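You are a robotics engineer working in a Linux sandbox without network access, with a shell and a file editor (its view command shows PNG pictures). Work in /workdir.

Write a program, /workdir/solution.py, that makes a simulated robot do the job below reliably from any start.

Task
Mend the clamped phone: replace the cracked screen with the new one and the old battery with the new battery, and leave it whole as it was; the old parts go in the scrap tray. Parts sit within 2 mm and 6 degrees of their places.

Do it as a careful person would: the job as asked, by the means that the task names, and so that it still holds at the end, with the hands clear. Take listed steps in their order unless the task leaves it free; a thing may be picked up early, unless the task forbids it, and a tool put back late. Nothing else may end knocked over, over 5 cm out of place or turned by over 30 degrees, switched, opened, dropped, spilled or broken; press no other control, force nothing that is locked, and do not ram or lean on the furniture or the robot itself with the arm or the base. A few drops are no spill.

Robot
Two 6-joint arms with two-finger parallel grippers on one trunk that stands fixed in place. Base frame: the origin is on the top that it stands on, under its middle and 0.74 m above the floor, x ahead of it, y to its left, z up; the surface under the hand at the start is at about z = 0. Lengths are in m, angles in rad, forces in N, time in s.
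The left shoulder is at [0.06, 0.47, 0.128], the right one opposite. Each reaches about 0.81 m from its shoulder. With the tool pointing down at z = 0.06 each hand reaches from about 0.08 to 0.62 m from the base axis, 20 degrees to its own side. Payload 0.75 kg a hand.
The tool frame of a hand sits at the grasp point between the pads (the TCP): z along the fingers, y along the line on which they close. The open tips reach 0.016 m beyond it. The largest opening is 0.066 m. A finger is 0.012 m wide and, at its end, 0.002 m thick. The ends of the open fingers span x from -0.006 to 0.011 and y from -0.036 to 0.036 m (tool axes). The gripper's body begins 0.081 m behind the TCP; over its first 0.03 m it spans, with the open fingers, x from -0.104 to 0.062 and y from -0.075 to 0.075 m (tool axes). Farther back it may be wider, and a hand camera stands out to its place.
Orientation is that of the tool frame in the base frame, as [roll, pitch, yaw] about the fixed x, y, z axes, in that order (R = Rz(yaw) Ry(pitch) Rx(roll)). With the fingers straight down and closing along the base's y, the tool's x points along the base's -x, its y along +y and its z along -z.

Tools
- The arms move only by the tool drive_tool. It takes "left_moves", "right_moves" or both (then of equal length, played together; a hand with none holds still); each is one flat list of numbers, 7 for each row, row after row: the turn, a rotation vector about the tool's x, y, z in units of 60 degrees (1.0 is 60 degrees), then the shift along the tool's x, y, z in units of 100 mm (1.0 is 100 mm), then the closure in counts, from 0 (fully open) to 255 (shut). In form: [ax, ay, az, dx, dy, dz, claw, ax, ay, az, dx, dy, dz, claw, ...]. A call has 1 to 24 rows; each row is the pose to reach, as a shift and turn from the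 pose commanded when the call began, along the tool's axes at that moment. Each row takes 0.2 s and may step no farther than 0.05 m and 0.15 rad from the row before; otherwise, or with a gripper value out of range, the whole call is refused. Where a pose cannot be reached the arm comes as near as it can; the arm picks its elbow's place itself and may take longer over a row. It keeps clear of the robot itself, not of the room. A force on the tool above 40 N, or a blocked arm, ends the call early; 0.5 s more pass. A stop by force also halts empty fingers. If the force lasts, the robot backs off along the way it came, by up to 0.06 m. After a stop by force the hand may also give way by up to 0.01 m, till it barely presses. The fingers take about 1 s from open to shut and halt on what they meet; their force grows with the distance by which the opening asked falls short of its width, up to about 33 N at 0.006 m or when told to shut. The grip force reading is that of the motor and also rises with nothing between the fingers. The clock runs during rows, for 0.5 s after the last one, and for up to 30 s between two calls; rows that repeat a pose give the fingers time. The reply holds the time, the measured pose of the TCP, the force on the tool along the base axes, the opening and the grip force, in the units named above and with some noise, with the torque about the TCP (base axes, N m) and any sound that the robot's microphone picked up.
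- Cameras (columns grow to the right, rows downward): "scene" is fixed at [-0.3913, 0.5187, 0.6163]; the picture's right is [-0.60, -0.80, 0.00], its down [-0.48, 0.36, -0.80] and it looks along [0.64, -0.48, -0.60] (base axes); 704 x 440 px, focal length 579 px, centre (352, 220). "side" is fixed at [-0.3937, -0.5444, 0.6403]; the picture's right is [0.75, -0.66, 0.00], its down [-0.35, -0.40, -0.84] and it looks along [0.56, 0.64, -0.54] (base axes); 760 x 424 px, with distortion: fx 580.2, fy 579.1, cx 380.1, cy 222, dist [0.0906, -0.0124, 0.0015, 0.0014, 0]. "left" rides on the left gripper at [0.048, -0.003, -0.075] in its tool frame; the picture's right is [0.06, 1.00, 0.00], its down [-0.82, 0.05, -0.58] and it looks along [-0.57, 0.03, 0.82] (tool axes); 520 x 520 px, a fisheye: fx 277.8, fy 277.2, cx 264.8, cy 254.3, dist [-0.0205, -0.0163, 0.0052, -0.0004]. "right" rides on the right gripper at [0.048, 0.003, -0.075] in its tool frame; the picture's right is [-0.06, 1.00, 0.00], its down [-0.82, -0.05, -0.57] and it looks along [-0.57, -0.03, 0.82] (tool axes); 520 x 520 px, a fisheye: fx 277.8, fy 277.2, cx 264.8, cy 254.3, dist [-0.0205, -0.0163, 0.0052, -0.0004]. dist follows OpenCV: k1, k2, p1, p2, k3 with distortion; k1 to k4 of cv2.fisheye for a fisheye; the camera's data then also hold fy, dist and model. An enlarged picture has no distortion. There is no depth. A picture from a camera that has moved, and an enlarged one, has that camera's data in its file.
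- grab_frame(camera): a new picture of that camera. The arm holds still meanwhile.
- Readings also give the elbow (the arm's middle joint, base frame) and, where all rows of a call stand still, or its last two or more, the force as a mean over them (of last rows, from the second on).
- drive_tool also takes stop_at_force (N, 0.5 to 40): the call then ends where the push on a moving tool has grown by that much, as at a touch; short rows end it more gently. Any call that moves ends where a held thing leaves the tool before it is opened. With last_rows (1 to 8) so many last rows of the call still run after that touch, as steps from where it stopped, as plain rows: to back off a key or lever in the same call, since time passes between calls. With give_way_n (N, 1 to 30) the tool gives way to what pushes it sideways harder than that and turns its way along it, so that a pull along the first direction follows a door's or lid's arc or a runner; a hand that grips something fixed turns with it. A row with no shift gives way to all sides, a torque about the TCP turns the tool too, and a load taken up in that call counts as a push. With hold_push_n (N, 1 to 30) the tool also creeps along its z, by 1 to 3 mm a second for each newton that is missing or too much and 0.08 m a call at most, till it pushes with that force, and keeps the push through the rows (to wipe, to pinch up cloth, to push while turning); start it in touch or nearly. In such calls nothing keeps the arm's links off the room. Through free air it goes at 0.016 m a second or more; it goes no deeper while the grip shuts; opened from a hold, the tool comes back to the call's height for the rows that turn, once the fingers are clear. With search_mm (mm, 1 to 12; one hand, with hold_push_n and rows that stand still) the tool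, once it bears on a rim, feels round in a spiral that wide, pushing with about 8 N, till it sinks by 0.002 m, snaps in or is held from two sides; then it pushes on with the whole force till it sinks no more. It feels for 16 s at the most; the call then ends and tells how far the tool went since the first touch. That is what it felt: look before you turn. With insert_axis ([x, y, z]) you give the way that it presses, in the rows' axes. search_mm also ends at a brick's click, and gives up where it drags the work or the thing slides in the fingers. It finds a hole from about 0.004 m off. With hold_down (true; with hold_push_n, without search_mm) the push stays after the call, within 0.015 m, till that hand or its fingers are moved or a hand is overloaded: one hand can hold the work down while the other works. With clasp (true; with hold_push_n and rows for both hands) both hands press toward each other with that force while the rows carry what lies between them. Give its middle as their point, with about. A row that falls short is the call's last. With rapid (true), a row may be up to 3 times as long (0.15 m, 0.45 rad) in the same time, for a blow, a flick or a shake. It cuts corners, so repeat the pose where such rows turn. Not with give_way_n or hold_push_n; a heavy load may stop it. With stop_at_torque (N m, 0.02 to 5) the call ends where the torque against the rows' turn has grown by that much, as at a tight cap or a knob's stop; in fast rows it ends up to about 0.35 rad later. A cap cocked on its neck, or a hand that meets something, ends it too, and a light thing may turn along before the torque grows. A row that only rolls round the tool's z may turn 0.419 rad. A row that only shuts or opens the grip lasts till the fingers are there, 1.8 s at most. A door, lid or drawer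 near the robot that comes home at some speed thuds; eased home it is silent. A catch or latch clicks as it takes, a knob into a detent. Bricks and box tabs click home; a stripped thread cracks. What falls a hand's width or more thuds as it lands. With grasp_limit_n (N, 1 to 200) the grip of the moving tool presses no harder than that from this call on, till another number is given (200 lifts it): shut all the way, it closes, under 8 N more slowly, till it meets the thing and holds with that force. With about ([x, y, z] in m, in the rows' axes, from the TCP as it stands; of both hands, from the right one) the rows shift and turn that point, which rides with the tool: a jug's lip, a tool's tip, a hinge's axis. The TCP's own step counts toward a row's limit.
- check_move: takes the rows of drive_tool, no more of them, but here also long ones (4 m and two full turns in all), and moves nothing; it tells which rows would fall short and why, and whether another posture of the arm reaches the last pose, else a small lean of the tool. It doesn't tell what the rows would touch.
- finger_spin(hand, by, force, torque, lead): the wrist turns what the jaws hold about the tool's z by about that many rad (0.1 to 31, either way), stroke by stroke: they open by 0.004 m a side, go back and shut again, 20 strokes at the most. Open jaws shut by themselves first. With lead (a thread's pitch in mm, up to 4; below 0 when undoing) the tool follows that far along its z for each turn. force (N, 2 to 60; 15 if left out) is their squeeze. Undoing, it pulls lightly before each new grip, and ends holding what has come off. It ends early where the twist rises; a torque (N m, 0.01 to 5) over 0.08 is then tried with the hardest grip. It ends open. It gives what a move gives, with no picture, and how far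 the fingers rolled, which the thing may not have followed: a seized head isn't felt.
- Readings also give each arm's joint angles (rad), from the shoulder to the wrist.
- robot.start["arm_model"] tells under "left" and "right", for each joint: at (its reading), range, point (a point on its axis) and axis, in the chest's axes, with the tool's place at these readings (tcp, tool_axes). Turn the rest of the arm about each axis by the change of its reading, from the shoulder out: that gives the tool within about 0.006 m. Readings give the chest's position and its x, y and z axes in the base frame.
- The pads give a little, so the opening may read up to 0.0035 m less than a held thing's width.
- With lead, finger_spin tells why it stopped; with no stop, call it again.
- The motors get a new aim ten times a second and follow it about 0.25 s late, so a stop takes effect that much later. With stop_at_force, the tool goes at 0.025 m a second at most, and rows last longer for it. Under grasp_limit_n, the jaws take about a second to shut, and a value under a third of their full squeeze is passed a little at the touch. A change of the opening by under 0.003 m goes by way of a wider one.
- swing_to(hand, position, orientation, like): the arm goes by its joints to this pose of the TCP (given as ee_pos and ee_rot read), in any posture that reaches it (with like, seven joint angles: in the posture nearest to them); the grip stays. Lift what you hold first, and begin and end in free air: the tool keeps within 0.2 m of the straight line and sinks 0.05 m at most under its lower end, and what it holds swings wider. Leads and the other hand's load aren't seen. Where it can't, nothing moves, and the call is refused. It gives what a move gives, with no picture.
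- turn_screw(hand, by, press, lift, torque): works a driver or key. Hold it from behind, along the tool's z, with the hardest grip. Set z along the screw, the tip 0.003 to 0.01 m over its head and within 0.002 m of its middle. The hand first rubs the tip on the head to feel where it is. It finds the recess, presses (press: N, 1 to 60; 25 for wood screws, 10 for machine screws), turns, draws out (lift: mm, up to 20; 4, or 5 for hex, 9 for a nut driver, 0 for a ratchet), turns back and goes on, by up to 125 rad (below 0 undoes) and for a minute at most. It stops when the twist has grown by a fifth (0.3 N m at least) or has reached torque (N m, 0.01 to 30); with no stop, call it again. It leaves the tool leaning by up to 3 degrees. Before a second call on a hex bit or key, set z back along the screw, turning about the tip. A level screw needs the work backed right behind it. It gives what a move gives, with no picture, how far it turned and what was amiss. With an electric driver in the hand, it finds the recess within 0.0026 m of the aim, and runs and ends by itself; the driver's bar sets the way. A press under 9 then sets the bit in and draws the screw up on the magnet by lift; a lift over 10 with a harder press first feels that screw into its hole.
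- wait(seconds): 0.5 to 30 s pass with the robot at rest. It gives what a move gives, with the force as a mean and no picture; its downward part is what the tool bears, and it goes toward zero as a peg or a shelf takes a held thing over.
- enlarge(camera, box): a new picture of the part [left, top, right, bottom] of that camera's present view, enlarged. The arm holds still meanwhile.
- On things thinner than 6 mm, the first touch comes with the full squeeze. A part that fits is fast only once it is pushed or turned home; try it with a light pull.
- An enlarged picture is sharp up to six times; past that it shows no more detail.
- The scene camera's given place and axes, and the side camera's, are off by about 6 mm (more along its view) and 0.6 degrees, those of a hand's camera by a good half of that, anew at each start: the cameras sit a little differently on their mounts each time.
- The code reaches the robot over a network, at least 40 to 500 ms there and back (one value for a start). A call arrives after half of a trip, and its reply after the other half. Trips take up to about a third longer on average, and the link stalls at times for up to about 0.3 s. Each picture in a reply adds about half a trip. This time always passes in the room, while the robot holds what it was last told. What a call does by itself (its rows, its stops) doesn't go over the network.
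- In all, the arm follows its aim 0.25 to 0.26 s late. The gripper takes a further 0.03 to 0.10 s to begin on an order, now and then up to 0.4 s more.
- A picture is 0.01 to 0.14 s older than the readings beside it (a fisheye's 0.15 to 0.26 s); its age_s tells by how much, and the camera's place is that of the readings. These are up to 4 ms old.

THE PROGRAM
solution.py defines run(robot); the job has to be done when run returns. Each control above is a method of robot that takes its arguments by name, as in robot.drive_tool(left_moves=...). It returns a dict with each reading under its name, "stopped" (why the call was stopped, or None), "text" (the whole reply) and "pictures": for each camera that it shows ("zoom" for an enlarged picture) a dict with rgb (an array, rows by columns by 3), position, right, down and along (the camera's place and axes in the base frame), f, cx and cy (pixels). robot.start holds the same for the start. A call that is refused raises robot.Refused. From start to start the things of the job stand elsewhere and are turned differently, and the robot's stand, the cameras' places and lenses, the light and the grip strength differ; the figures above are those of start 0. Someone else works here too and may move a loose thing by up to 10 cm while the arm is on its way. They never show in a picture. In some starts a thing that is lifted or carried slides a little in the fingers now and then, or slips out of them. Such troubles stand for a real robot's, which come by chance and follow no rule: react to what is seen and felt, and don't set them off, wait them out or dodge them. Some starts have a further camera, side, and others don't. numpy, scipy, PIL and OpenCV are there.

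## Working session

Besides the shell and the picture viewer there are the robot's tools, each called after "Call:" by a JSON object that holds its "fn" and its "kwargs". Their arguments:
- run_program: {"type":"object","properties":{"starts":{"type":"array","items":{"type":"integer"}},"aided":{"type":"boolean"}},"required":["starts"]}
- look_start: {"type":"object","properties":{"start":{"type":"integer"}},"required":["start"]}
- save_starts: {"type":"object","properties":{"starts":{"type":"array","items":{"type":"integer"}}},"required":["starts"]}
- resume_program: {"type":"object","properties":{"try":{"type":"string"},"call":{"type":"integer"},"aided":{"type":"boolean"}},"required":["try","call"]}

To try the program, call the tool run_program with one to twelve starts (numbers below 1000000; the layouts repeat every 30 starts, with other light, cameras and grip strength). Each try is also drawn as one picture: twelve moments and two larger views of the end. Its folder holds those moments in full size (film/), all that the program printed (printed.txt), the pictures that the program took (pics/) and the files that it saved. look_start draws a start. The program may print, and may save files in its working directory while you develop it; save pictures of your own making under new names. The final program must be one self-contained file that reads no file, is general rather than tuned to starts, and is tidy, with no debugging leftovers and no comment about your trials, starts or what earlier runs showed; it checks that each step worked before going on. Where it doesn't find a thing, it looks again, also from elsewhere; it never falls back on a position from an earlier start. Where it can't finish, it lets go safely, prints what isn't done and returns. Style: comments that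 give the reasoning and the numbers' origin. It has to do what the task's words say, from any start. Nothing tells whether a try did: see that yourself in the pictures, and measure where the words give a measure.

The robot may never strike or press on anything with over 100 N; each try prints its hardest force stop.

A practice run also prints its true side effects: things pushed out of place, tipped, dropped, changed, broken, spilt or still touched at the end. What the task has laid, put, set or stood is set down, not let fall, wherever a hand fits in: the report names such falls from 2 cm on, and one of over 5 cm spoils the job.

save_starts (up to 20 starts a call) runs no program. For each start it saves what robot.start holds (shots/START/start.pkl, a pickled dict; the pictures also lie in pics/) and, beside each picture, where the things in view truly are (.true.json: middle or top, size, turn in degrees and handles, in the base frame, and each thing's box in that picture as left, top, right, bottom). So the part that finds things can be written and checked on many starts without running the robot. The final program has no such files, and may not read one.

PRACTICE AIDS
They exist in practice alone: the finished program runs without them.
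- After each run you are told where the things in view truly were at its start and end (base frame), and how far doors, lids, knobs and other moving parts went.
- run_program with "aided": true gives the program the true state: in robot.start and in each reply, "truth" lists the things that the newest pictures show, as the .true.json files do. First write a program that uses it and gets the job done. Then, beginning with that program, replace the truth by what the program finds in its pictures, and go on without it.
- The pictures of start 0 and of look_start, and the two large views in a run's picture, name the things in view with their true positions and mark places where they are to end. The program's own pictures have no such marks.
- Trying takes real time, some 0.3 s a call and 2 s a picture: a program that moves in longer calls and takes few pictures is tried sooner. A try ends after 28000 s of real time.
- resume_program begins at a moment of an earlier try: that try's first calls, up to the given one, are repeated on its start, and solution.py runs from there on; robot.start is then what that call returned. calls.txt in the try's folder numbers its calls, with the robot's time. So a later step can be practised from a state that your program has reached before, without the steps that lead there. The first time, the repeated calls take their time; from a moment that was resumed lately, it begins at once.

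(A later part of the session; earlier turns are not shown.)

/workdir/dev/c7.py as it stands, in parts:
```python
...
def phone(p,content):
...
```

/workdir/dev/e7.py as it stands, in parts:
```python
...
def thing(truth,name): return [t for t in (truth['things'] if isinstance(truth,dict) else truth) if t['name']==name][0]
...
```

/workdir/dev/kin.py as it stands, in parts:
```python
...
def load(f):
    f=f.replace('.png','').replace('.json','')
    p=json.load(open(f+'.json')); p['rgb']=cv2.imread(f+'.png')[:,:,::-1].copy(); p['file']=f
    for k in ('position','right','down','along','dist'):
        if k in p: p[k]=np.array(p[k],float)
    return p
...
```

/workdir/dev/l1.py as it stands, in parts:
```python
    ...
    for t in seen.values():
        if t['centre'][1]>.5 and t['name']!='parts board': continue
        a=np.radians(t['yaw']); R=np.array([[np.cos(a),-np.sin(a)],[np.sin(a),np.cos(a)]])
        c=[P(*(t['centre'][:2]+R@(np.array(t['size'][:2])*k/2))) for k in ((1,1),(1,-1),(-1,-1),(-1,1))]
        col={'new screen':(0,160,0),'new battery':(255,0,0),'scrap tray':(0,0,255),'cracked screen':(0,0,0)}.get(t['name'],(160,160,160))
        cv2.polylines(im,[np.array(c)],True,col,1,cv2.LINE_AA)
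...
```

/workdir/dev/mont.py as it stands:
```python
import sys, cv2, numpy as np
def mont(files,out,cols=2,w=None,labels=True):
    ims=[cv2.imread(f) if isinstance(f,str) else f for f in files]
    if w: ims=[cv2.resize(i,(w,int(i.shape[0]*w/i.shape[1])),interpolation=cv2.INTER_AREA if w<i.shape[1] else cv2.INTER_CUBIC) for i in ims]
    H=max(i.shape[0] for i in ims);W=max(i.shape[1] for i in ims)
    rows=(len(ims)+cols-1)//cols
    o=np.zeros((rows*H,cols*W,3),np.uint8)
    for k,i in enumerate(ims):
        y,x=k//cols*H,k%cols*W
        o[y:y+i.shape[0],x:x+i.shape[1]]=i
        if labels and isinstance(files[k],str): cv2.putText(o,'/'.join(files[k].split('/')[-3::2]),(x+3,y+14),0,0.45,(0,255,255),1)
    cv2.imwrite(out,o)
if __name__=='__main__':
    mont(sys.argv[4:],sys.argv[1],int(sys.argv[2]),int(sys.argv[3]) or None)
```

View /workdir/dev/m1.png

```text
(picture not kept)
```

```bash
cd /workdir; python3 -c "
import pickle,numpy as np
st=pickle.load(open('shots/0/start.pkl','rb'))
print(st['arm_model']['right'])
L=pickle.load(open('runs/015_start0/log.pkl','rb'))
print([{k:v for k,v in l['r'].items() if 'heard' in k or 'sound' in k} for l in L if 'heard' in l['r']['text']])
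print({k:(v if k!='rgb' else v.shape) for k,v in st['pictures']['right'].items()})
"
mkdir -p src
cat > src/1_geometry.py <<'EOF'
"""Mend the clamped phone.

The cracked screen goes to the scrap tray, the coil plate and the connector bracket are parked on the
empty parts board, the old battery goes to the tray, and then the new battery, the bracket, the coil
and the new screen go in, in the leaflet's order; the last three are pressed till they click.

The arms' readings are off by millimetres and degrees, but they are true over short moves. So each
hand steers by its own camera: it sees the fingers, the part and the clamp in the same picture, and
only the last small step is made on the readings.

Lengths are in mm and angles in rad, except where they go to or come from the robot.
Poses are 4 x 4 matrices.
"""
import cv2
import numpy as np
from scipy.spatial.transform import Rotation

UP = np.array([0.0, 0.0, 1.0])


class Trouble(Exception):
    """A step did not work; the text says what was seen or felt."""


# ---------------------------------------------------------------------------------------- geometry

def turn(vector):
    return Rotation.from_rotvec(vector).as_matrix()


def turn_vector(rotation):
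    return Rotation.from_matrix(rotation).as_rotvec()


def pose_of(place=(0, 0, 0), rotation=np.eye(3)):
    pose = np.eye(4)
    pose[:3, :3], pose[:3, 3] = rotation, place
    return pose


def inverse(pose):
    return pose_of(-pose[:3, :3].T @ pose[:3, 3], pose[:3, :3].T)


def carry(pose, points):
    """Points given in the pose's frame, in the frame that the pose itself is given in."""
    return np.asarray(points, float) @ pose[:3, :3].T + pose[:3, 3]


def nudged(pose, change):
    """The pose after a shift (first three) and a turn (last three) in its own axes."""
    return pose @ pose_of(change[:3], turn(change[3:]))


def raised(pose, height):
    return pose_of(height * UP) @ pose


def at_height(pose, height):
    return raised(pose, height - pose[2, 3])


def offset(pose, reference):
    """Shift and turn from the reference to the pose, in the reference's axes."""
    between = inverse(reference) @ pose
    return np.r_[between[:3, 3], turn_vector(between[:3, :3])]


def heading(pose):
    return np.arctan2(pose[1, 0], pose[0, 0])


def tilt(pose):
    return np.arccos(min(1.0, abs(pose[2, 2])))


def level(pose):
    return pose_of(pose[:3, 3], turn(heading(pose) * UP))


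def pointing_down(yaw):
    """The tool's axes with the fingers straight down and the camera's side toward this yaw."""
    return turn(yaw * UP) @ np.diag([1.0, -1.0, -1.0])


def unit(vectors):
    return vectors / (np.linalg.norm(vectors, axis=-1, keepdims=True) + 1e-12)
EOF
cat > src/2_shapes.py <<'EOF'


# ------------------------------------------------------------------------------------------ shapes
# A thing is known by its edges. An edge's tone is the way the colour (red, green, blue) changes from
# the shape to its surround; only the sign is relied on, since light and colour cast differ.

DARK = np.array([1, 1, 1]) / 3
LIGHT = -DARK
ORANGE = np.array([-0.7, 0, 0.7])
BLUE = -ORANGE
GREEN = np.array([0.5, -1, 0.5])
RED = np.array([-0.7, 0.7, 0])
SHINY = np.zeros(3)  # bare metal is darker or lighter than its surround by what it mirrors


class Slab:
    """An upright box with rounded corners; without a tone it only hides what is behind it.

    sides names the edges that show well: x and y the low ones, X and Y the high ones. With solid,
    a wall that faces the camera has the top's colour, so the edge that is seen is its foot.
    A telling slab sets its thing apart from others of the same outline.
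    """

    def __init__(self, x, y, z, tone=None, corner=0.0, sides="xXyY", gap=2.5, solid=False,
                 bevel=0.0, telling=False):
        self.low, self.high = np.transpose([x, y, z]).astype(float)
        self.tone, self.solid, self.bevel, self.telling = tone, solid, bevel, telling
        points, normals = [], []
        margin = max(corner, 0.8)
        for side in sides:
            axis, end = "xy".index(side.lower()), int(side.isupper())
            first, last = (y, x)[axis][0] + margin, (y, x)[axis][1] - margin
            if last - first > 0.2:
                for along in np.linspace(first, last, max(4, round((last - first) / gap))):
                    points.append((x[end], along) if axis == 0 else (along, y[end]))
                    normals.append(np.eye(2)[axis] * (2 * end - 1))
        if corner > 1:
            count = 4 * max(2, round(corner * np.pi / 2 / gap))
            for angle in (np.arange(count) + 0.5) * 2 * np.pi / count:
                out = np.array([np.cos(angle), np.sin(angle)])
                points.append(np.where(out > 0, self.high[:2] - corner, self.low[:2] + corner) + corner * out)
                normals.append(out)
        self.points = np.c_[points, np.full(len(points), self.high[2])]
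        self.normals = np.c_[normals, np.zeros(len(points))]

    def outline(self, eye):
        """Points on the outline as seen from the eye, and the outline's direction at each."""
        points = self.points - self.bevel * (self.normals + UP)
        if self.solid:
            facing = np.sum((eye - points) * self.normals, axis=1) > 0
            points[facing, 2] = self.low[2] + self.bevel
        along = np.cross(UP, self.normals)
        return points + self.bevel * unit(np.cross(along, eye - points)), along

    def hides(self, eye, points):
        """Which points have this box, grown by the blur of its edges, between them and the eye."""
        if self.high[2] == self.low[2]:
            return np.zeros(len(points), bool)
        rays = points - eye + 1e-9
        grown = np.array([0.6, 0.6, 0])
        one, other = (self.low - grown - eye) / rays, (self.high + grown - eye) / rays
        enter, leave = np.minimum(one, other).max(axis=1), np.maximum(one, other).min(axis=1)
        return (enter < leave) & (enter < 1 - 0.7 / np.linalg.norm(rays, axis=1))


class Stroke:
    """A straight edge; as the camera sees it, its shape lies to the left of the way it runs."""

    telling = False

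    def __init__(self, start, end, shares):
        self.tone = DARK
        self.points = start + shares[:, None] * (end - start)
        self.along = np.tile(unit(end - start), (len(shares), 1))

    def outline(self, eye):
        return self.points, self.along

    def hides(self, eye, points):
        return np.zeros(len(points), bool)


def disk(x, radius, tone, gap):
    return Slab((x - radius, x + radius), (-radius, radius), (0, 0), tone, radius, gap=gap, telling=True)


class Thing:
    """A rigid thing: its shapes, half of its width and length, and where it is believed to be.

    top is the usual height of its frame above the bench when it lies about.
    """

    def __init__(self, name, shapes, half, top, symmetric=False):
        self.name, self.shapes, self.half, self.top, self.symmetric = name, shapes, np.array(half), top, symmetric
        self.pose = None

    def corners(self, margin=0.0):
        return np.array([(x, y, 0) for x in (-1, 1) for y in (-1, 1)]) * np.r_[self.half + margin, 0]


class Part(Thing):
    """A flat part, gripped across its width. Its frame is at the middle of its top.

    seat is that frame's place in the clamp's frame, and bite how far the fingertips reach down its
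    sides: about 1 mm short of its underside, so that the part lands before they do.
    """

    def __init__(self, name, shapes, half, thickness, bite, seat, symmetric=False):
        super().__init__(name, shapes, half, thickness + 4, symmetric)
        self.thickness, self.bite, self.seat = thickness, bite, pose_of(seat)


# The things' measures were taken from enlarged pictures, fitted over many views to about 0.1 mm.
# In every frame x runs across the phone, y toward its circuit board and z up.

def clamp_shapes():
    """The clamp and the phone's body; the frame is on the bench under the phone's middle."""
    return [
        Slab((-39.9, 39.9), (-98, 98), (0, 6), DARK, gap=4, solid=True, bevel=1),  # foot plate
        Slab((-19.85, 19.85), (67.2, 78.8), (6, 22.7), ORANGE, 0.5, "xXY", 1.5, True, 0.6, True),  # jaws
        Slab((-19.85, 19.85), (-78.8, -67.2), (6, 22.7), ORANGE, 0.5, "xXy", 1.5, True, 0.6, True),
        Slab((-8, 8), (-100, -80), (6, 23)),  # the clamp's knob
        Slab((-30, 30), (-66, 66), (6, 21)),  # the body and its rim
        Slab((28.5, 30), (-66, 66), (21, 25)), Slab((-30, -28.5), (-66, 66), (21, 25)),
        Slab((-30, 30), (64.5, 66), (21, 26)), Slab((-30, 30), (-66, -64.5), (21, 26)),
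    ]


def inside_shapes():
    """What is fixed inside the phone."""
    return [
        Slab((23.05, 26.4), (-49, 27), (21.1, 21.1), ORANGE, sides="xX", gap=3),  # flat cable
        Slab((-26.4, 26.4), (28, 64), (21.1, 22.7), DARK, sides="y", solid=True),  # circuit board
        Slab((-23.8, -8.1), (47.1, 60.8), (22.7, 24.2), LIGHT, gap=1.5),  # its shield
        Slab((-26.5, 26.5), (-64, -50.8), (21.1, 23.6), DARK, sides="Y", solid=True),  # speaker box
        Slab((-4.3, 4.3), (-64, -55.2), (24.8, 24.8), LIGHT, sides="xXY", gap=1),  # charging port
    ]


def screen(name, extra=()):
    glass = Slab((-29.8, 29.8), (-66, 66), (-5.5, 0), DARK, 6.7, gap=3, solid=True, bevel=0.3)
    return Part(name, [glass, *extra], (29.8, 66), 5.2, 3.7, (0, 0, 29.2), symmetric=not extra)


def battery(name, tone):
    cell = Slab((-17, 17), (-36, 36), (-4.2, 0), tone, 2.3, gap=2, bevel=0.2)
    tab = Slab((-4.45, 4.45), (36, 48.9), (-0.8, -0.3), ORANGE, sides="xXY", gap=1.2, telling=True)
    return Part(name, [cell, tab], (17, 36), 4.2, 3.1, (0, -11, 25.3))


def coil():
    plate = Slab((-21.3, 21.3), (-27, 27), (-4, 0), DARK, 0.8, gap=2)
    winding = [disk(0, 17.85, ORANGE, 2.5), disk(0, 6.45, BLUE, 2)]
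    return Part("coil plate", [plate, *winding], (21.3, 27), 4, 3.0, (0, -11, 26.9), symmetric=True)


def bracket():
    plate = Slab((-14.8, 14.8), (-6.85, 6.85), (-4, 0), SHINY, gap=1.5)
    holes = [disk(x, 1.25, DARK, 0.6) for x in (-11, 11)]
    return Part("bracket", [plate, *holes], (14.8, 6.85), 4, 2.9, (0, 35, 26.7), symmetric=True)


def tray():
    """The frame is at the middle of the rim."""
    return Thing("scrap tray", [Slab((-75, 75), (-90, 90), (-20, 0), RED, 12, gap=5)], (75, 90), 24, True)


def board():
    """The frame is at the middle of the top."""
    top = Slab((-50, 50), (-125, 125), (-5, 0), LIGHT, 6, gap=5)
    return Thing("parts board", [top], (50, 125), 5, True)


# The tip frame has the tool's axes and lies midway between the ends of the fingertips.
TCP_TO_TIP = pose_of((4.3, 0, 16))
FULL_OPENING = 66.0
# A finger's outline as the hand's camera sees it, in the tip frame with y from the pad's face:
# the near root, the two corners of the tip and the far root.
FINGER = np.array([(12.91, 20.66, -42), (5.18, -0.07, 0.04), (-5.1, -0.26, -0.43), (-21.59, 4.44, -45)])


def finger_corners(opening, side):
    return (FINGER + (0, opening / 2, 0)) * (1, side, 1)


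def fingers(opening):
    strokes = []
    for side in (1, -1):
        corners = finger_corners(opening, side)
        for k, (first, last, count) in enumerate(((0, 0.93, 14), (0.2, 0.8, 8), (0.04, 1, 16))):
            shares = np.linspace(first, last, count)
            start, end = corners[k], corners[k + 1]
            strokes.append(Stroke(start, end, shares) if side > 0 else Stroke(end, start, 1 - shares))
    return Thing("fingers", strokes, (0, 0), 0)
EOF
cat > src/3_vision.py <<'EOF'


# ------------------------------------------------------------------------------------------ vision

def camera_pose(picture):
    """The camera's pose as the arm's readings give it."""
    axes = np.transpose([picture["right"], picture["down"], picture["along"]])
    return pose_of(1000 * np.array(picture["position"]), Rotation.from_matrix(axes).as_matrix())


class View:
    """A picture from a hand's camera, whole (a fisheye) or enlarged, and that camera's pose."""

    def __init__(self, picture, pose):
        self.pose = pose
        self.fisheye = picture["dist"] if picture.get("model") == "fisheye" else None
        self.focal = np.array([picture["f"], picture.get("fy", picture["f"])])
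        # The given centre counts from a pixel's corner; these shifts make both kinds of picture agree.
        self.centre = np.array([picture["cx"], picture["cy"]]) - (0.3 if self.fisheye is None else 0.65)
        rgb = picture["rgb"].astype(np.float32) / 255
        self.soft = cv2.GaussianBlur(rgb, (0, 0), 0.8)
        self.light = rgb ** 2.2
        self.clear = np.zeros(rgb.shape[:2], np.uint8)
        self.clear[4:-4, 4:-4] = 1
        if self.fisheye is not None:
            rows, columns = np.indices(self.clear.shape)
            self.clear[np.hypot(columns - self.centre[0], rows - self.centre[1]) > 282] = 0  # the lens's rim

    def project(self, points):
        local = carry(inverse(self.pose), points)
        if self.fisheye is None:
            return local[..., :2] / np.maximum(local[..., 2:], 1.0) * self.focal + self.centre
        angle = np.arctan2(np.linalg.norm(local[..., :2], axis=-1), local[..., 2])
        radius = angle * np.polyval([*self.fisheye[::-1], 1], angle ** 2)
        return unit(local[..., :2]) * radius[..., None] * self.focal + self.centre

    def shows(self, pixels):
        rows, columns = self.clear.shape
        pixels = np.clip(pixels, 0, (columns - 1, rows - 1)).astype(int)
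        return self.clear[pixels[..., 1], pixels[..., 0]] > 0

    def blank_fingers(self, tip, opening):
        """Rule out the fingers and all of the gripper beyond them."""
        covered = np.zeros_like(self.clear)
        for side in (1, -1):
            near, first, second, far = finger_corners(opening, side)
            ring = [first, second, far + 0.6 * (far - second), far + (10, 40 * side, -30),
                    near + 0.7 * (near - first), first]
            edge = np.concatenate([np.linspace(a, b, 12) for a, b in zip(ring, ring[1:])])
            cv2.fillPoly(covered, [np.clip(self.project(carry(tip, edge)), -3000, 3000).astype(np.int32)], 1)
        rim = 2 * int(self.focal[0] / 70) + 1  # 4 fisheye pixels
        self.clear[cv2.dilate(covered, np.ones((rim, rim), np.uint8)) > 0] = 0

    def plan(self, pose, half, cell):
        """The pose's xy plane as seen from straight above (rows along y), and where it is in sight."""
        x, y = (np.arange(-round(h / cell), round(h / cell) + 1) * cell for h in half)
        pixels = self.project(carry(pose, np.stack(np.meshgrid(x, y, [0.0]), axis=-1)[:, :, 0]))
        return sample(self.soft, pixels), self.shows(pixels)


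def sample(image, pixels):
    flat = pixels.astype(np.float32).reshape(len(pixels), -1, 2)
    values = cv2.remap(image, flat, None, cv2.INTER_LINEAR, borderMode=cv2.BORDER_REPLICATE)
    return values.reshape(*pixels.shape[:-1], -1)


def toned(steps, tones):
    """How well colour steps agree with the edges' tones."""
    return np.where(tones.any(axis=-1), np.sum(steps * tones, axis=-1), np.linalg.norm(steps, axis=-1) / 1.7)


class Edges:
    """The points of a thing's edges that a view should show, if the thing is at the given pose."""

    def __init__(self, view, thing, pose, covers):
        self.view = view
        eye = carry(inverse(pose), view.pose[:3, 3])
        found = []
        for number, shape in enumerate(thing.shapes):
            if shape.tone is None:
                continue
            points, along = shape.outline(eye)
            seen = view.shows(view.project(carry(pose, points)))
            for other in thing.shapes:
                if other is not shape:
                    seen &= ~other.hides(eye, points)
            for cover in covers:
                into = inverse(cover.pose) @ pose
                seen &= ~cover.shapes[0].hides(carry(into, eye), carry(into, points))
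            count = seen.sum()
            found.append((points[seen], along[seen], np.tile(shape.tone, (count, 1)), np.full(count, number)))
        self.points, along, self.tones, self.owners = map(np.concatenate, zip(*found))
        self.pixels = view.project(carry(pose, self.points))
        self.along = unit(view.project(carry(pose, self.points + 0.1 * along)) - self.pixels)
        self.across = self.along[:, ::-1] * (-1, 1)
        self.found, self.strength = self.pixels, np.zeros(len(self.points))

    def seek(self, reach):
        """Find the picture's own edge within reach pixels across each point."""
        if not len(self.points):
            return self
        steps = np.arange(-reach - 3, reach + 3.1, 0.5)
        strips = (self.pixels[:, None, None] + steps[:, None, None] * self.across[:, None, None]
                  + np.array([-2, 0, 2])[:, None] * self.along[:, None, None])
        colour = sample(self.view.soft, strips).mean(axis=2)
        change, steps = colour[:, 4:] - colour[:, :-4], steps[2:-2]
        fit = toned(change, self.tones[:, None])
        peak = (fit >= np.roll(fit, 1, axis=1)) & (fit > np.roll(fit, -1, axis=1)) & (abs(steps) <= reach)
        best = np.argmax(peak * np.sqrt(np.maximum(fit, 0)) * np.exp(-0.5 * (steps / reach) ** 2), axis=1)
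        chosen = np.arange(len(best)), best
        # Grain makes steps of about 0.008; one of 0.04 is surely an edge.
        self.strength = peak[chosen] * np.clip((fit[chosen] - 0.008) / 0.03, 0, 1)
        # The lens blurs light, not grey values, so the edge is the centroid of the slope in linear light.
        light = sample(self.view.light, strips).mean(axis=2)
        slope = np.maximum(np.sum((light[:, 3:-1] - light[:, 1:-3]) * change[chosen][:, None], axis=2), 0)
        place = steps[best]
        for _ in range(3):
            weight = slope ** 2 * np.exp(-0.5 * ((steps - place[:, None]) / 1.3) ** 2)
            place = (weight @ steps + 1e-15 * place) / (weight.sum(axis=1) + 1e-15)
        self.found = self.pixels + place[:, None] * self.across
        return self

    def misses(self, pose):
        return np.sum((self.view.project(carry(pose, self.points)) - self.found) * self.across, axis=1)


def fit(views, thing, pose, expected, spread, reaches, covers=()):
    """Refine the pose till the thing's edges lie on those of the pictures.

    spread (mm, rad) says how far it is likely to be from the expected pose; that settles what the
    pictures leave open. Edges that disagree with the rest lose their weight.
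    """
    stiffness = np.repeat(spread, 3) ** -2.0
    probes = np.diag([0.01] * 3 + [1e-4] * 3)
    for reach in reaches:
        edges = [Edges(view, thing, pose, covers).seek(reach) for view in views]
        strength = np.concatenate([e.strength for e in edges])
        for round_ in range(1, 5):
            misses, *moved = (np.concatenate([e.misses(p) for e in edges])
                              for p in [pose] + [nudged(pose, probe) for probe in probes])
            slopes = (np.transpose(moved) - misses[:, None]) / probes.diagonal()
            weight = strength / (1 + (misses / max(0.5, reach / 2 / round_)) ** 2) ** 2
            pose = nudged(pose, -np.linalg.solve(slopes.T @ (slopes * weight[:, None]) + np.diag(stiffness),
                                                 slopes.T @ (weight * misses) + stiffness * offset(pose, expected)))
    return pose


def agreement(views, thing, pose, covers=()):
    """The share of the thing's edges that the pictures bear out; no more than that of a telling shape."""
    edges = [Edges(view, thing, pose, covers).seek(2) for view in views]
    good = np.concatenate([(abs(e.misses(pose)) < 1.2) & (e.strength > 0.2) for e in edges])
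    owners = np.concatenate([e.owners for e in edges])
    if len(good) < 25:
        return 0.0
    shares = [good[owners == k].mean() + 0.2 for k, shape in enumerate(thing.shapes)
              if shape.telling and np.sum(owners == k) >= 8]
    return min([good.mean()] + shares)


def slide(view, thing, pose, span, covers=()):
    """Shift the pose in its own plane, by up to span, to where the edges agree best."""
    edges = Edges(view, thing, pose, covers)
    if len(edges.points) < 10:
        return pose
    soft = cv2.GaussianBlur(view.soft, (0, 0), 1.6)
    steps = np.linspace(-span, span, 25)
    shifts = np.stack(np.meshgrid(steps, steps, [0.0]), axis=-1).reshape(-1, 3)
    pixels = view.project(carry(pose, edges.points + shifts[:, None]))
    change = sample(soft, pixels + 1.5 * edges.across) - sample(soft, pixels - 1.5 * edges.across)
    score = np.mean(np.tanh(toned(change, edges.tones) / 0.06) * view.shows(pixels), axis=1)
    return pose @ pose_of(shifts[np.argmax(score)])


def follow(views, thing, expected, spread, covers=()):
    """The thing's pose near the expected one, and its agreement. The first view is the fisheye's.

    A fit can lock on to a neighbouring edge, so it starts both as expected and from the best shift.
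    """
    results = []
    for pose in (expected, slide(views[0], thing, expected, 3 * spread[0], covers)):
        pose = fit(views[:1], thing, pose, expected, spread, (7, 5, 3, 2), covers)
        if len(views) > 1:
            pose = fit(views, thing, pose, expected, spread, (6, 4, 3, 2), covers)
        results.append((pose, agreement(views, thing, pose, covers)))
    return max(results, key=lambda result: result[1])


def outline_scores(view, thing, place, radius):
    """Try the thing's top outline, lying level, at every spot and yaw within radius of the place.

    Gives each spot's best score and yaw, and the distance between spots.
    """
    cell = np.clip(max(thing.half) / 25, 0.7, 3.0)
    shapes = [shape for shape in thing.shapes if shape.tone is not None and abs(shape.high[2]) < 25]
    extent = max(np.linalg.norm(shape.points[:, :2], axis=1).max() for shape in shapes)
    inner, border = round(radius / cell), int(extent / cell) + 1
    plan, seen = view.plan(pose_of(place), [(inner + border) * cell] * 2, cell)
    plan = cv2.GaussianBlur(plan, (0, 0), 1.1)
    by_x, by_y = cv2.Sobel(plan, -1, 1, 0, scale=0.35), cv2.Sobel(plan, -1, 0, 1, scale=0.35)
    seen = cv2.erode(seen.astype(np.uint8), np.ones((3, 3), np.uint8))
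    directions = np.arange(24) * np.pi / 12
    votes = [[np.tanh(toned(by_x * np.cos(a) + by_y * np.sin(a), shape.tone) / 0.05).astype(np.float32) * seen
              for a in directions] for shape in shapes]
    size = 2 * inner + 1
    best, best_yaw = np.full((size, size), -np.inf), np.zeros((size, size))
    for yaw in np.arange(0, np.pi if thing.symmetric else 2 * np.pi, 1.5 * cell / extent):
        score = np.zeros((size, size), np.float32)
        for shape, maps in zip(shapes, votes):
            stride = max(1, len(shape.points) // 30)
            points = np.round(shape.points[::stride] @ turn(yaw * UP).T / cell).astype(int) + border
            facing = np.arctan2(shape.normals[::stride, 1], shape.normals[::stride, 0]) + yaw
            for (x, y, _), k in zip(points, np.round(facing * 12 / np.pi).astype(int) % 24):
                score += maps[k][y:y + size, x:x + size] / len(points)
        best_yaw[score > best] = yaw
        best = np.maximum(best, score)
    return best, best_yaw, cell


def search(view, thing, place, radius):
    """The thing's likeliest pose within radius of the place (x, y) in this view, and its agreement."""
    place = np.array([place[0], place[1], thing.top])
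    scores, yaws, cell = outline_scores(view, thing, place, radius)
    results = []
    for _ in range(4):
        row, column = np.unravel_index(np.argmax(scores), scores.shape)
        spot = (np.array([column, row]) - len(scores) // 2) * cell
        guess = pose_of(place + np.r_[spot, 0], turn(yaws[row, column] * UP))
        pose = fit([view], thing, guess, guess, (8.0, 0.06), (7, 5, 4, 3, 2))
        results.append((pose, agreement([view], thing, pose)))
        scores[max(0, row - 6):row + 7, max(0, column - 6):column + 7] = -np.inf
    return max(results, key=lambda result: result[1])
EOF
```

```text
{'at': [0.92799, 0.39008, 0.0, 1.07634, 0.00122, 1.69838, 0.91612], 'range': [[-3.05433, 3.05433], [-1.81514, 1.22173], [0.0, 0.0], [0.03491, 3.10669], [-3.05433, 3.05433], [-1.8326, 2.19911], [-3.05433, 3.05433]], 'point': [[0.06, -0.47, -0.048], [0.06, -0.47, 0.0], [0.06, -0.47, 0.0], [0.1614, -0.3346, 0.2549], [0.2806, -0.1754, 0.2757], [0.3402, -0.0958, 0.2861], [0.3387, -0.0976, 0.1814]], 'axis': [[0.0, 0.0, 1.0], [-0.8005, 0.5994, 0.0], [0.0, 0.0, 0.0], [-0.8005, 0.5994, 0.0], [0.5961, 0.7961, 0.1042], [-0.8005, 0.5993, 0.0011], [-0.0148, -0.0179, -0.9997]], 'slides': [False, False, False, False, False, False, False], 'tcp': [0.3373, -0.0993, 0.0864], 'tool_axes': [[-0.9998, -0.0111, 0.0142], [-0.0113, 0.9998, -0.0177], [-0.014, -0.0179, -0.9997]]}
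[{'heard': 'pop'}, {'heard': 'pop'}]
{'position': array([ 0.2909, -0.095 ,  0.2889]), 'right': array([ 0.0502,  0.9985, -0.0199]), 'down': array([ 0.8255, -0.0302,  0.5636]), 'along': array([ 0.5622, -0.0446, -0.8258]), 'f': 277.8, 'cx': 264.8, 'cy': 254.3, 'fy': 277.2, 'dist': array([-0.0205, -0.0163,  0.0052, -0.0004]), 'model': 'fisheye', 'age_s': 0.248, 'rgb': (520, 520, 3)}
```

```bash
cd /workdir; cat > dev/v.py <<'EOF'
import sys,glob,json,pickle,time; sys.path.insert(0,'/workdir/dev')
from mont import mont
from plot import panel,save
for f in sorted(glob.glob('/workdir/src/*.py')): exec(compile(open(f).read(),f,'exec'))
np.set_printoptions(precision=2,suppress=True,linewidth=170)
def load(f):
    f=f.replace('.png','').replace('.json','')
    p=json.load(open(f+'.json')); p['rgb']=cv2.imread(f+'.png')[:,:,::-1].copy(); p['file']=f
    for k in ('position','right','down','along','dist'):
        if k in p: p[k]=np.array(p[k],float)
    return p
def draw(view,items,scale=1,gamma=0.7):
    im=cv2.resize((255*(view.light[:,:,::-1])**(gamma/2.2)*np.where(view.clear,1,.75)[...,None]).astype(np.uint8),None,fx=scale,fy=scale,interpolation=cv2.INTER_CUBIC)
    for thing,pose,*cov in items:
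        e=Edges(view,thing,pose,cov[0] if cov else ()).seek(2)
        for a,m,w in zip(e.pixels,e.misses(pose),e.strength):
            cv2.circle(im,tuple(int(round(v*16)) for v in (a+.5)*scale-.5),14,(0,255,0) if abs(m)<1.2 and w>.2 else (0,0,255),-1,cv2.LINE_AA,4)
    return im
def truth(s):
    seen={}
    for f in glob.glob('/workdir/shots/%d/pics/*.true.json'%(s%30)):
        for t in json.load(open(f))['things']:
            if 'centre' in t: seen[t['name']+('' if t['name']!='parts board' else str(t['size'][0]))]=t
    return seen
EOF
cat > dev/t1.py <<'EOF'
from v import *
ims=[]
for s in range(0,34):
    st=pickle.load(open('shots/%d/start.pkl'%s,'rb')); tr=truth(s); out='%2d'%s
    for side in ('right','left'):
        p=st['pictures'][side]; C=camera_pose(p); v=View(p,C)
        tip=pose_of(1000*np.array(st[side+'_ee_pos']),Rotation.from_euler('xyz',st[side+'_ee_rot']).as_matrix())@TCP_TO_TIP
        f=fingers(66); t=slide(v,f,tip,9); t=fit([v],f,t,t,(4,.005),(12,8,6,4,3,2)); out+=' | %s %.2f'%(offset(t,tip)[:3].round(1),agreement([v],f,t))
        v.blank_fingers(t,66); items=[]
        todo=[(Thing('clamp',clamp_shapes(),(40,98),0,True),'cracked screen'),(tray(),'scrap tray'),(board(),'parts board0.25')] if side=='right' else [(battery('b',BLUE),'new battery'),(screen('s',[Slab((-8,8),(53,62),(0,0),GREEN,gap=1.5,telling=True)]),'new screen')]
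        for th,name in todo:
            if name not in tr: continue
            t0=time.time(); pose,q=search(v,th,(250,-80) if side=='right' else (250,200),230); c=1000*np.array(tr[name]['centre'])
            out+=' %s %.2f d%3.0f'%(name[:5] if name[0]!='n' else name[4:7],q,np.linalg.norm(pose[:2,3]-c[:2])); items.append((th,pose))
        if s in(0,5,14): ims.append(draw(v,items))
    print(out,'%.1f'%(time.time()-t0))
mont(ims[::2]+ims[1::2],'dev/m1.png',3)
EOF
python3 dev/t1.py
```

```text
 0 | [-0.7 -1.4  6.2] 0.97 crack 0.46 d 20 scrap 0.98 d 16 parts 1.00 d 13 | [ 1.  -1.6 -0.9] 1.00 bat 0.99 d  4 scr 0.20 d299 1.0
 1 | [ 4.1 -0.4 -3.2] 0.96 crack 0.92 d 10 scrap 0.98 d  4 parts 1.00 d 12 | [ 0.5  1.1 -3.1] 0.99 bat 1.00 d 17 scr 1.00 d  9 1.1
 2 | [ 1.1 -0.6  2.8] 0.79 crack 0.48 d286 scrap 1.00 d  9 parts 1.00 d  7 | [ 0.2 -5.5  0.7] 0.93 bat 1.00 d 17 scr 0.41 d433 1.1
 3 | [-4.8 -2.4 -2.4] 0.99 crack 0.90 d 24 scrap 1.00 d 20 parts 1.00 d 32 | [ 2.5  0.8 -2. ] 1.00 bat 1.00 d 32 scr 0.99 d 26 1.1
 4 | [-0.1 -1.8  4. ] 0.99 crack 0.36 d200 scrap 0.98 d 12 parts 1.00 d 12 | [ 3.4  0.6 -5.1] 0.96 bat 1.00 d 37 scr 0.99 d 33 1.0
 5 | [ 3.8  2.8 -1.5] 0.97 crack 0.93 d 11 scrap 1.00 d 10 parts 1.00 d 10 | [-3.9  1.4  5.2] 1.00 bat 1.00 d 21 scr 0.20 d230 1.0
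 6 | [-2.3  4.7  0.9] 0.99 crack 1.00 d  6 scrap 0.97 d 21 parts 1.00 d  6 | [ 4.8 -0.9 -2.6] 0.71 bat 0.96 d 15 scr 0.20 d276 1.1
 7 | [ 0.7 -0.9 -1.4] 0.97 crack 0.56 d191 scrap 0.83 d  2 parts 0.92 d 14 | [-5.  -3.2  1.7] 0.99 bat 1.00 d 13 scr 1.00 d 11 1.0
 8 | [ 4.5  0.3 -1.4] 0.97 crack 0.91 d  9 scrap 0.93 d 19 parts 1.00 d  8 | [-2.8 -1.8  0.1] 1.00 bat 1.00 d 14 scr 0.89 d 10 0.4
 9 | [0.3 0.6 1.3] 0.91 crack 0.26 d337 scrap 0.95 d 16 parts 1.00 d  4 | [ 2.8 -2.2 -1. ] 1.00 bat 1.00 d 15 scr 0.93 d 10 0.5
10 | [0.3 2.1 4.9] 0.97 crack 0.32 d179 scrap 0.97 d 13 parts 1.00 d 14 | [-1.4  2.   3.4] 0.96 bat 1.00 d 10 scr 0.26 d177 1.0
11 | [2.4 4.5 0.9] 0.99 crack 0.50 d192 scrap 0.99 d  4 parts 1.00 d  2 | [-1.4  1.1 -0.5] 1.00 bat 0.98 d 31 scr 0.34 d479 0.5
12 | [-1.4  1.9 -2.3] 0.91 crack 0.20 d239 scrap 0.85 d 25 parts 1.00 d 13 | [-2.  -0.7  7.1] 0.96 bat 0.99 d 29 scr 0.20 d269 0.9
13 | [ 0.2 -2.7 -5.6] 0.97 crack 0.25 d 25 scrap 0.73 d  9 parts 1.00 d 15 | [ 3.7  0.7 -1. ] 1.00 bat 1.00 d  3 scr 0.22 d243 1.0
14 | [-0.8 -0.3  0.3] 1.00 crack 0.40 d189 scrap 1.00 d 11 parts 1.00 d 15 | [-3.4 -2.3  2. ] 0.99 bat 1.00 d 16 scr 0.75 d 18 0.9
15 | [-0.9  3.9  1.8] 0.96 crack 0.91 d 17 scrap 1.00 d 20 parts 1.00 d  6 | [-0.9  2.4 -0.7] 0.96 bat 1.00 d  8 scr 0.82 d 13 0.9
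16 | [-0.8 -1.3  2.7] 0.96 crack 0.90 d 13 scrap 0.98 d 11 parts 1.00 d 19 | [ 5.5  2.6 -4.6] 1.00 bat 0.96 d 28 scr 1.00 d 22 0.9
17 | [-1.5  1.3 -1.9] 0.99 crack 0.38 d350 scrap 0.11 d 31 parts 0.22 d273 | [-4.6  1.5 -6. ] 0.97 bat 0.98 d  2 scr 0.30 d487 0.5
18 | [-0.9  2.8  1.1] 0.97 crack 0.90 d  4 scrap 0.95 d  9 parts 1.00 d  6 | [ 2.2  3.7 -2.9] 1.00 bat 1.00 d  4 scr 0.20 d173 0.5
19 | [-0.6 -2.   1.2] 0.95 crack 0.57 d  7 scrap 0.96 d 10 parts 1.00 d  4 | [ 0.9  2.2 -4.9] 0.99 bat 1.00 d 17 scr 0.20 d209 0.9
20 | [-1.9 -2.2  1.7] 0.97 crack 0.56 d  9 scrap 0.98 d  8 parts 1.00 d 10 | [-3.9 -2.5 -0.1] 0.99 bat 1.00 d 11 scr 0.20 d223 0.5
21 | [ 6.   5.4 -3.2] 1.00 crack 0.87 d  3 scrap 1.00 d  7 parts 1.00 d  2 | [ 4.3 -1.1 -3. ] 0.97 bat 1.00 d  9 scr 0.97 d 30 1.0
22 | [ 2.2 -1.7 -0.6] 1.00 crack 0.37 d190 scrap 0.98 d 12 parts 1.00 d  5 | [-2.2 -4.7  2. ] 0.99 bat 1.00 d 12 scr 0.20 d162 1.0
23 | [0.9 4.  5.4] 0.95 crack 0.95 d  1 scrap 0.98 d  2 parts 1.00 d  1 | [-4.7 -1.8  5.9] 0.96 bat 0.27 d369 scr 0.31 d426 0.5
24 | [ 0.1 -2.2  2.7] 1.00 crack 0.39 d186 scrap 0.99 d  4 parts 1.00 d  9 | [-1.5 -0.9  1.2] 0.97 bat 1.00 d 25 scr 0.22 d107 1.1
25 | [-0.8  0.2  1.2] 0.97 crack 0.20 d189 scrap 0.97 d 20 parts 1.00 d 25 | [ 1.9 -2.5 -2.4] 0.99 bat 1.00 d 16 scr 0.94 d 11 0.5
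26 | [ 0.4  1.6 -0.5] 0.97 crack 0.72 d  8 scrap 0.90 d 11 parts 1.00 d  4 | [ 2.8 -0.9 -0.1] 0.99 bat 1.00 d  1 scr 0.98 d 10 1.0
27 | [-2.1  3.9  3.7] 0.95 crack 0.38 d261 scrap 1.00 d 17 parts 1.00 d  9 | [-5.1 -0.2 -0.5] 0.96 bat 0.28 d279 scr 0.35 d375 1.0
28 | [ 1.2  2.  -1.9] 0.99 crack 0.56 d 24 scrap 0.96 d 17 parts 0.64 d 39 | [ 6.5 -3.1 -3.7] 0.71 bat 0.35 d  2 scr 0.34 d380 1.1
29 | [ 0.8 -2.1  4.1] 0.95 crack 0.56 d 15 scrap 0.98 d 15 parts 1.00 d 17 | [-1.   0.1  1.2] 1.00 bat 0.48 d 32 scr 0.50 d191 0.6
30 | [-1.5 -3.   1.9] 0.95 crack 0.41 d203 scrap 0.98 d 19 parts 1.00 d 13 | [ 5.3 -0.7 -3.5] 1.00 bat 0.94 d 10 scr 0.20 d304 1.1
31 | [-5.5  4.1  5.5] 0.96 crack 1.00 d 20 scrap 0.95 d 14 parts 1.00 d 21 | [-3.7  2.   5.9] 0.99 bat 1.00 d 19 scr 1.00 d 14 1.0
32 | [ 1.  -0.4  2.3] 1.00 crack 0.84 d 10 scrap 0.78 d 10 parts 1.00 d  9 | [-2.4  5.3 -1. ] 0.99 bat 1.00 d  5 scr 0.28 d372 0.5
33 | [ 2.  -2.1 -2.4] 1.00 crack 0.90 d 24 scrap 1.00 d 22 parts 1.00 d 34 | [ 0.3 -2.9 -4.2] 0.97 bat 1.00 d 27 scr 0.99 d 21 0.9
```

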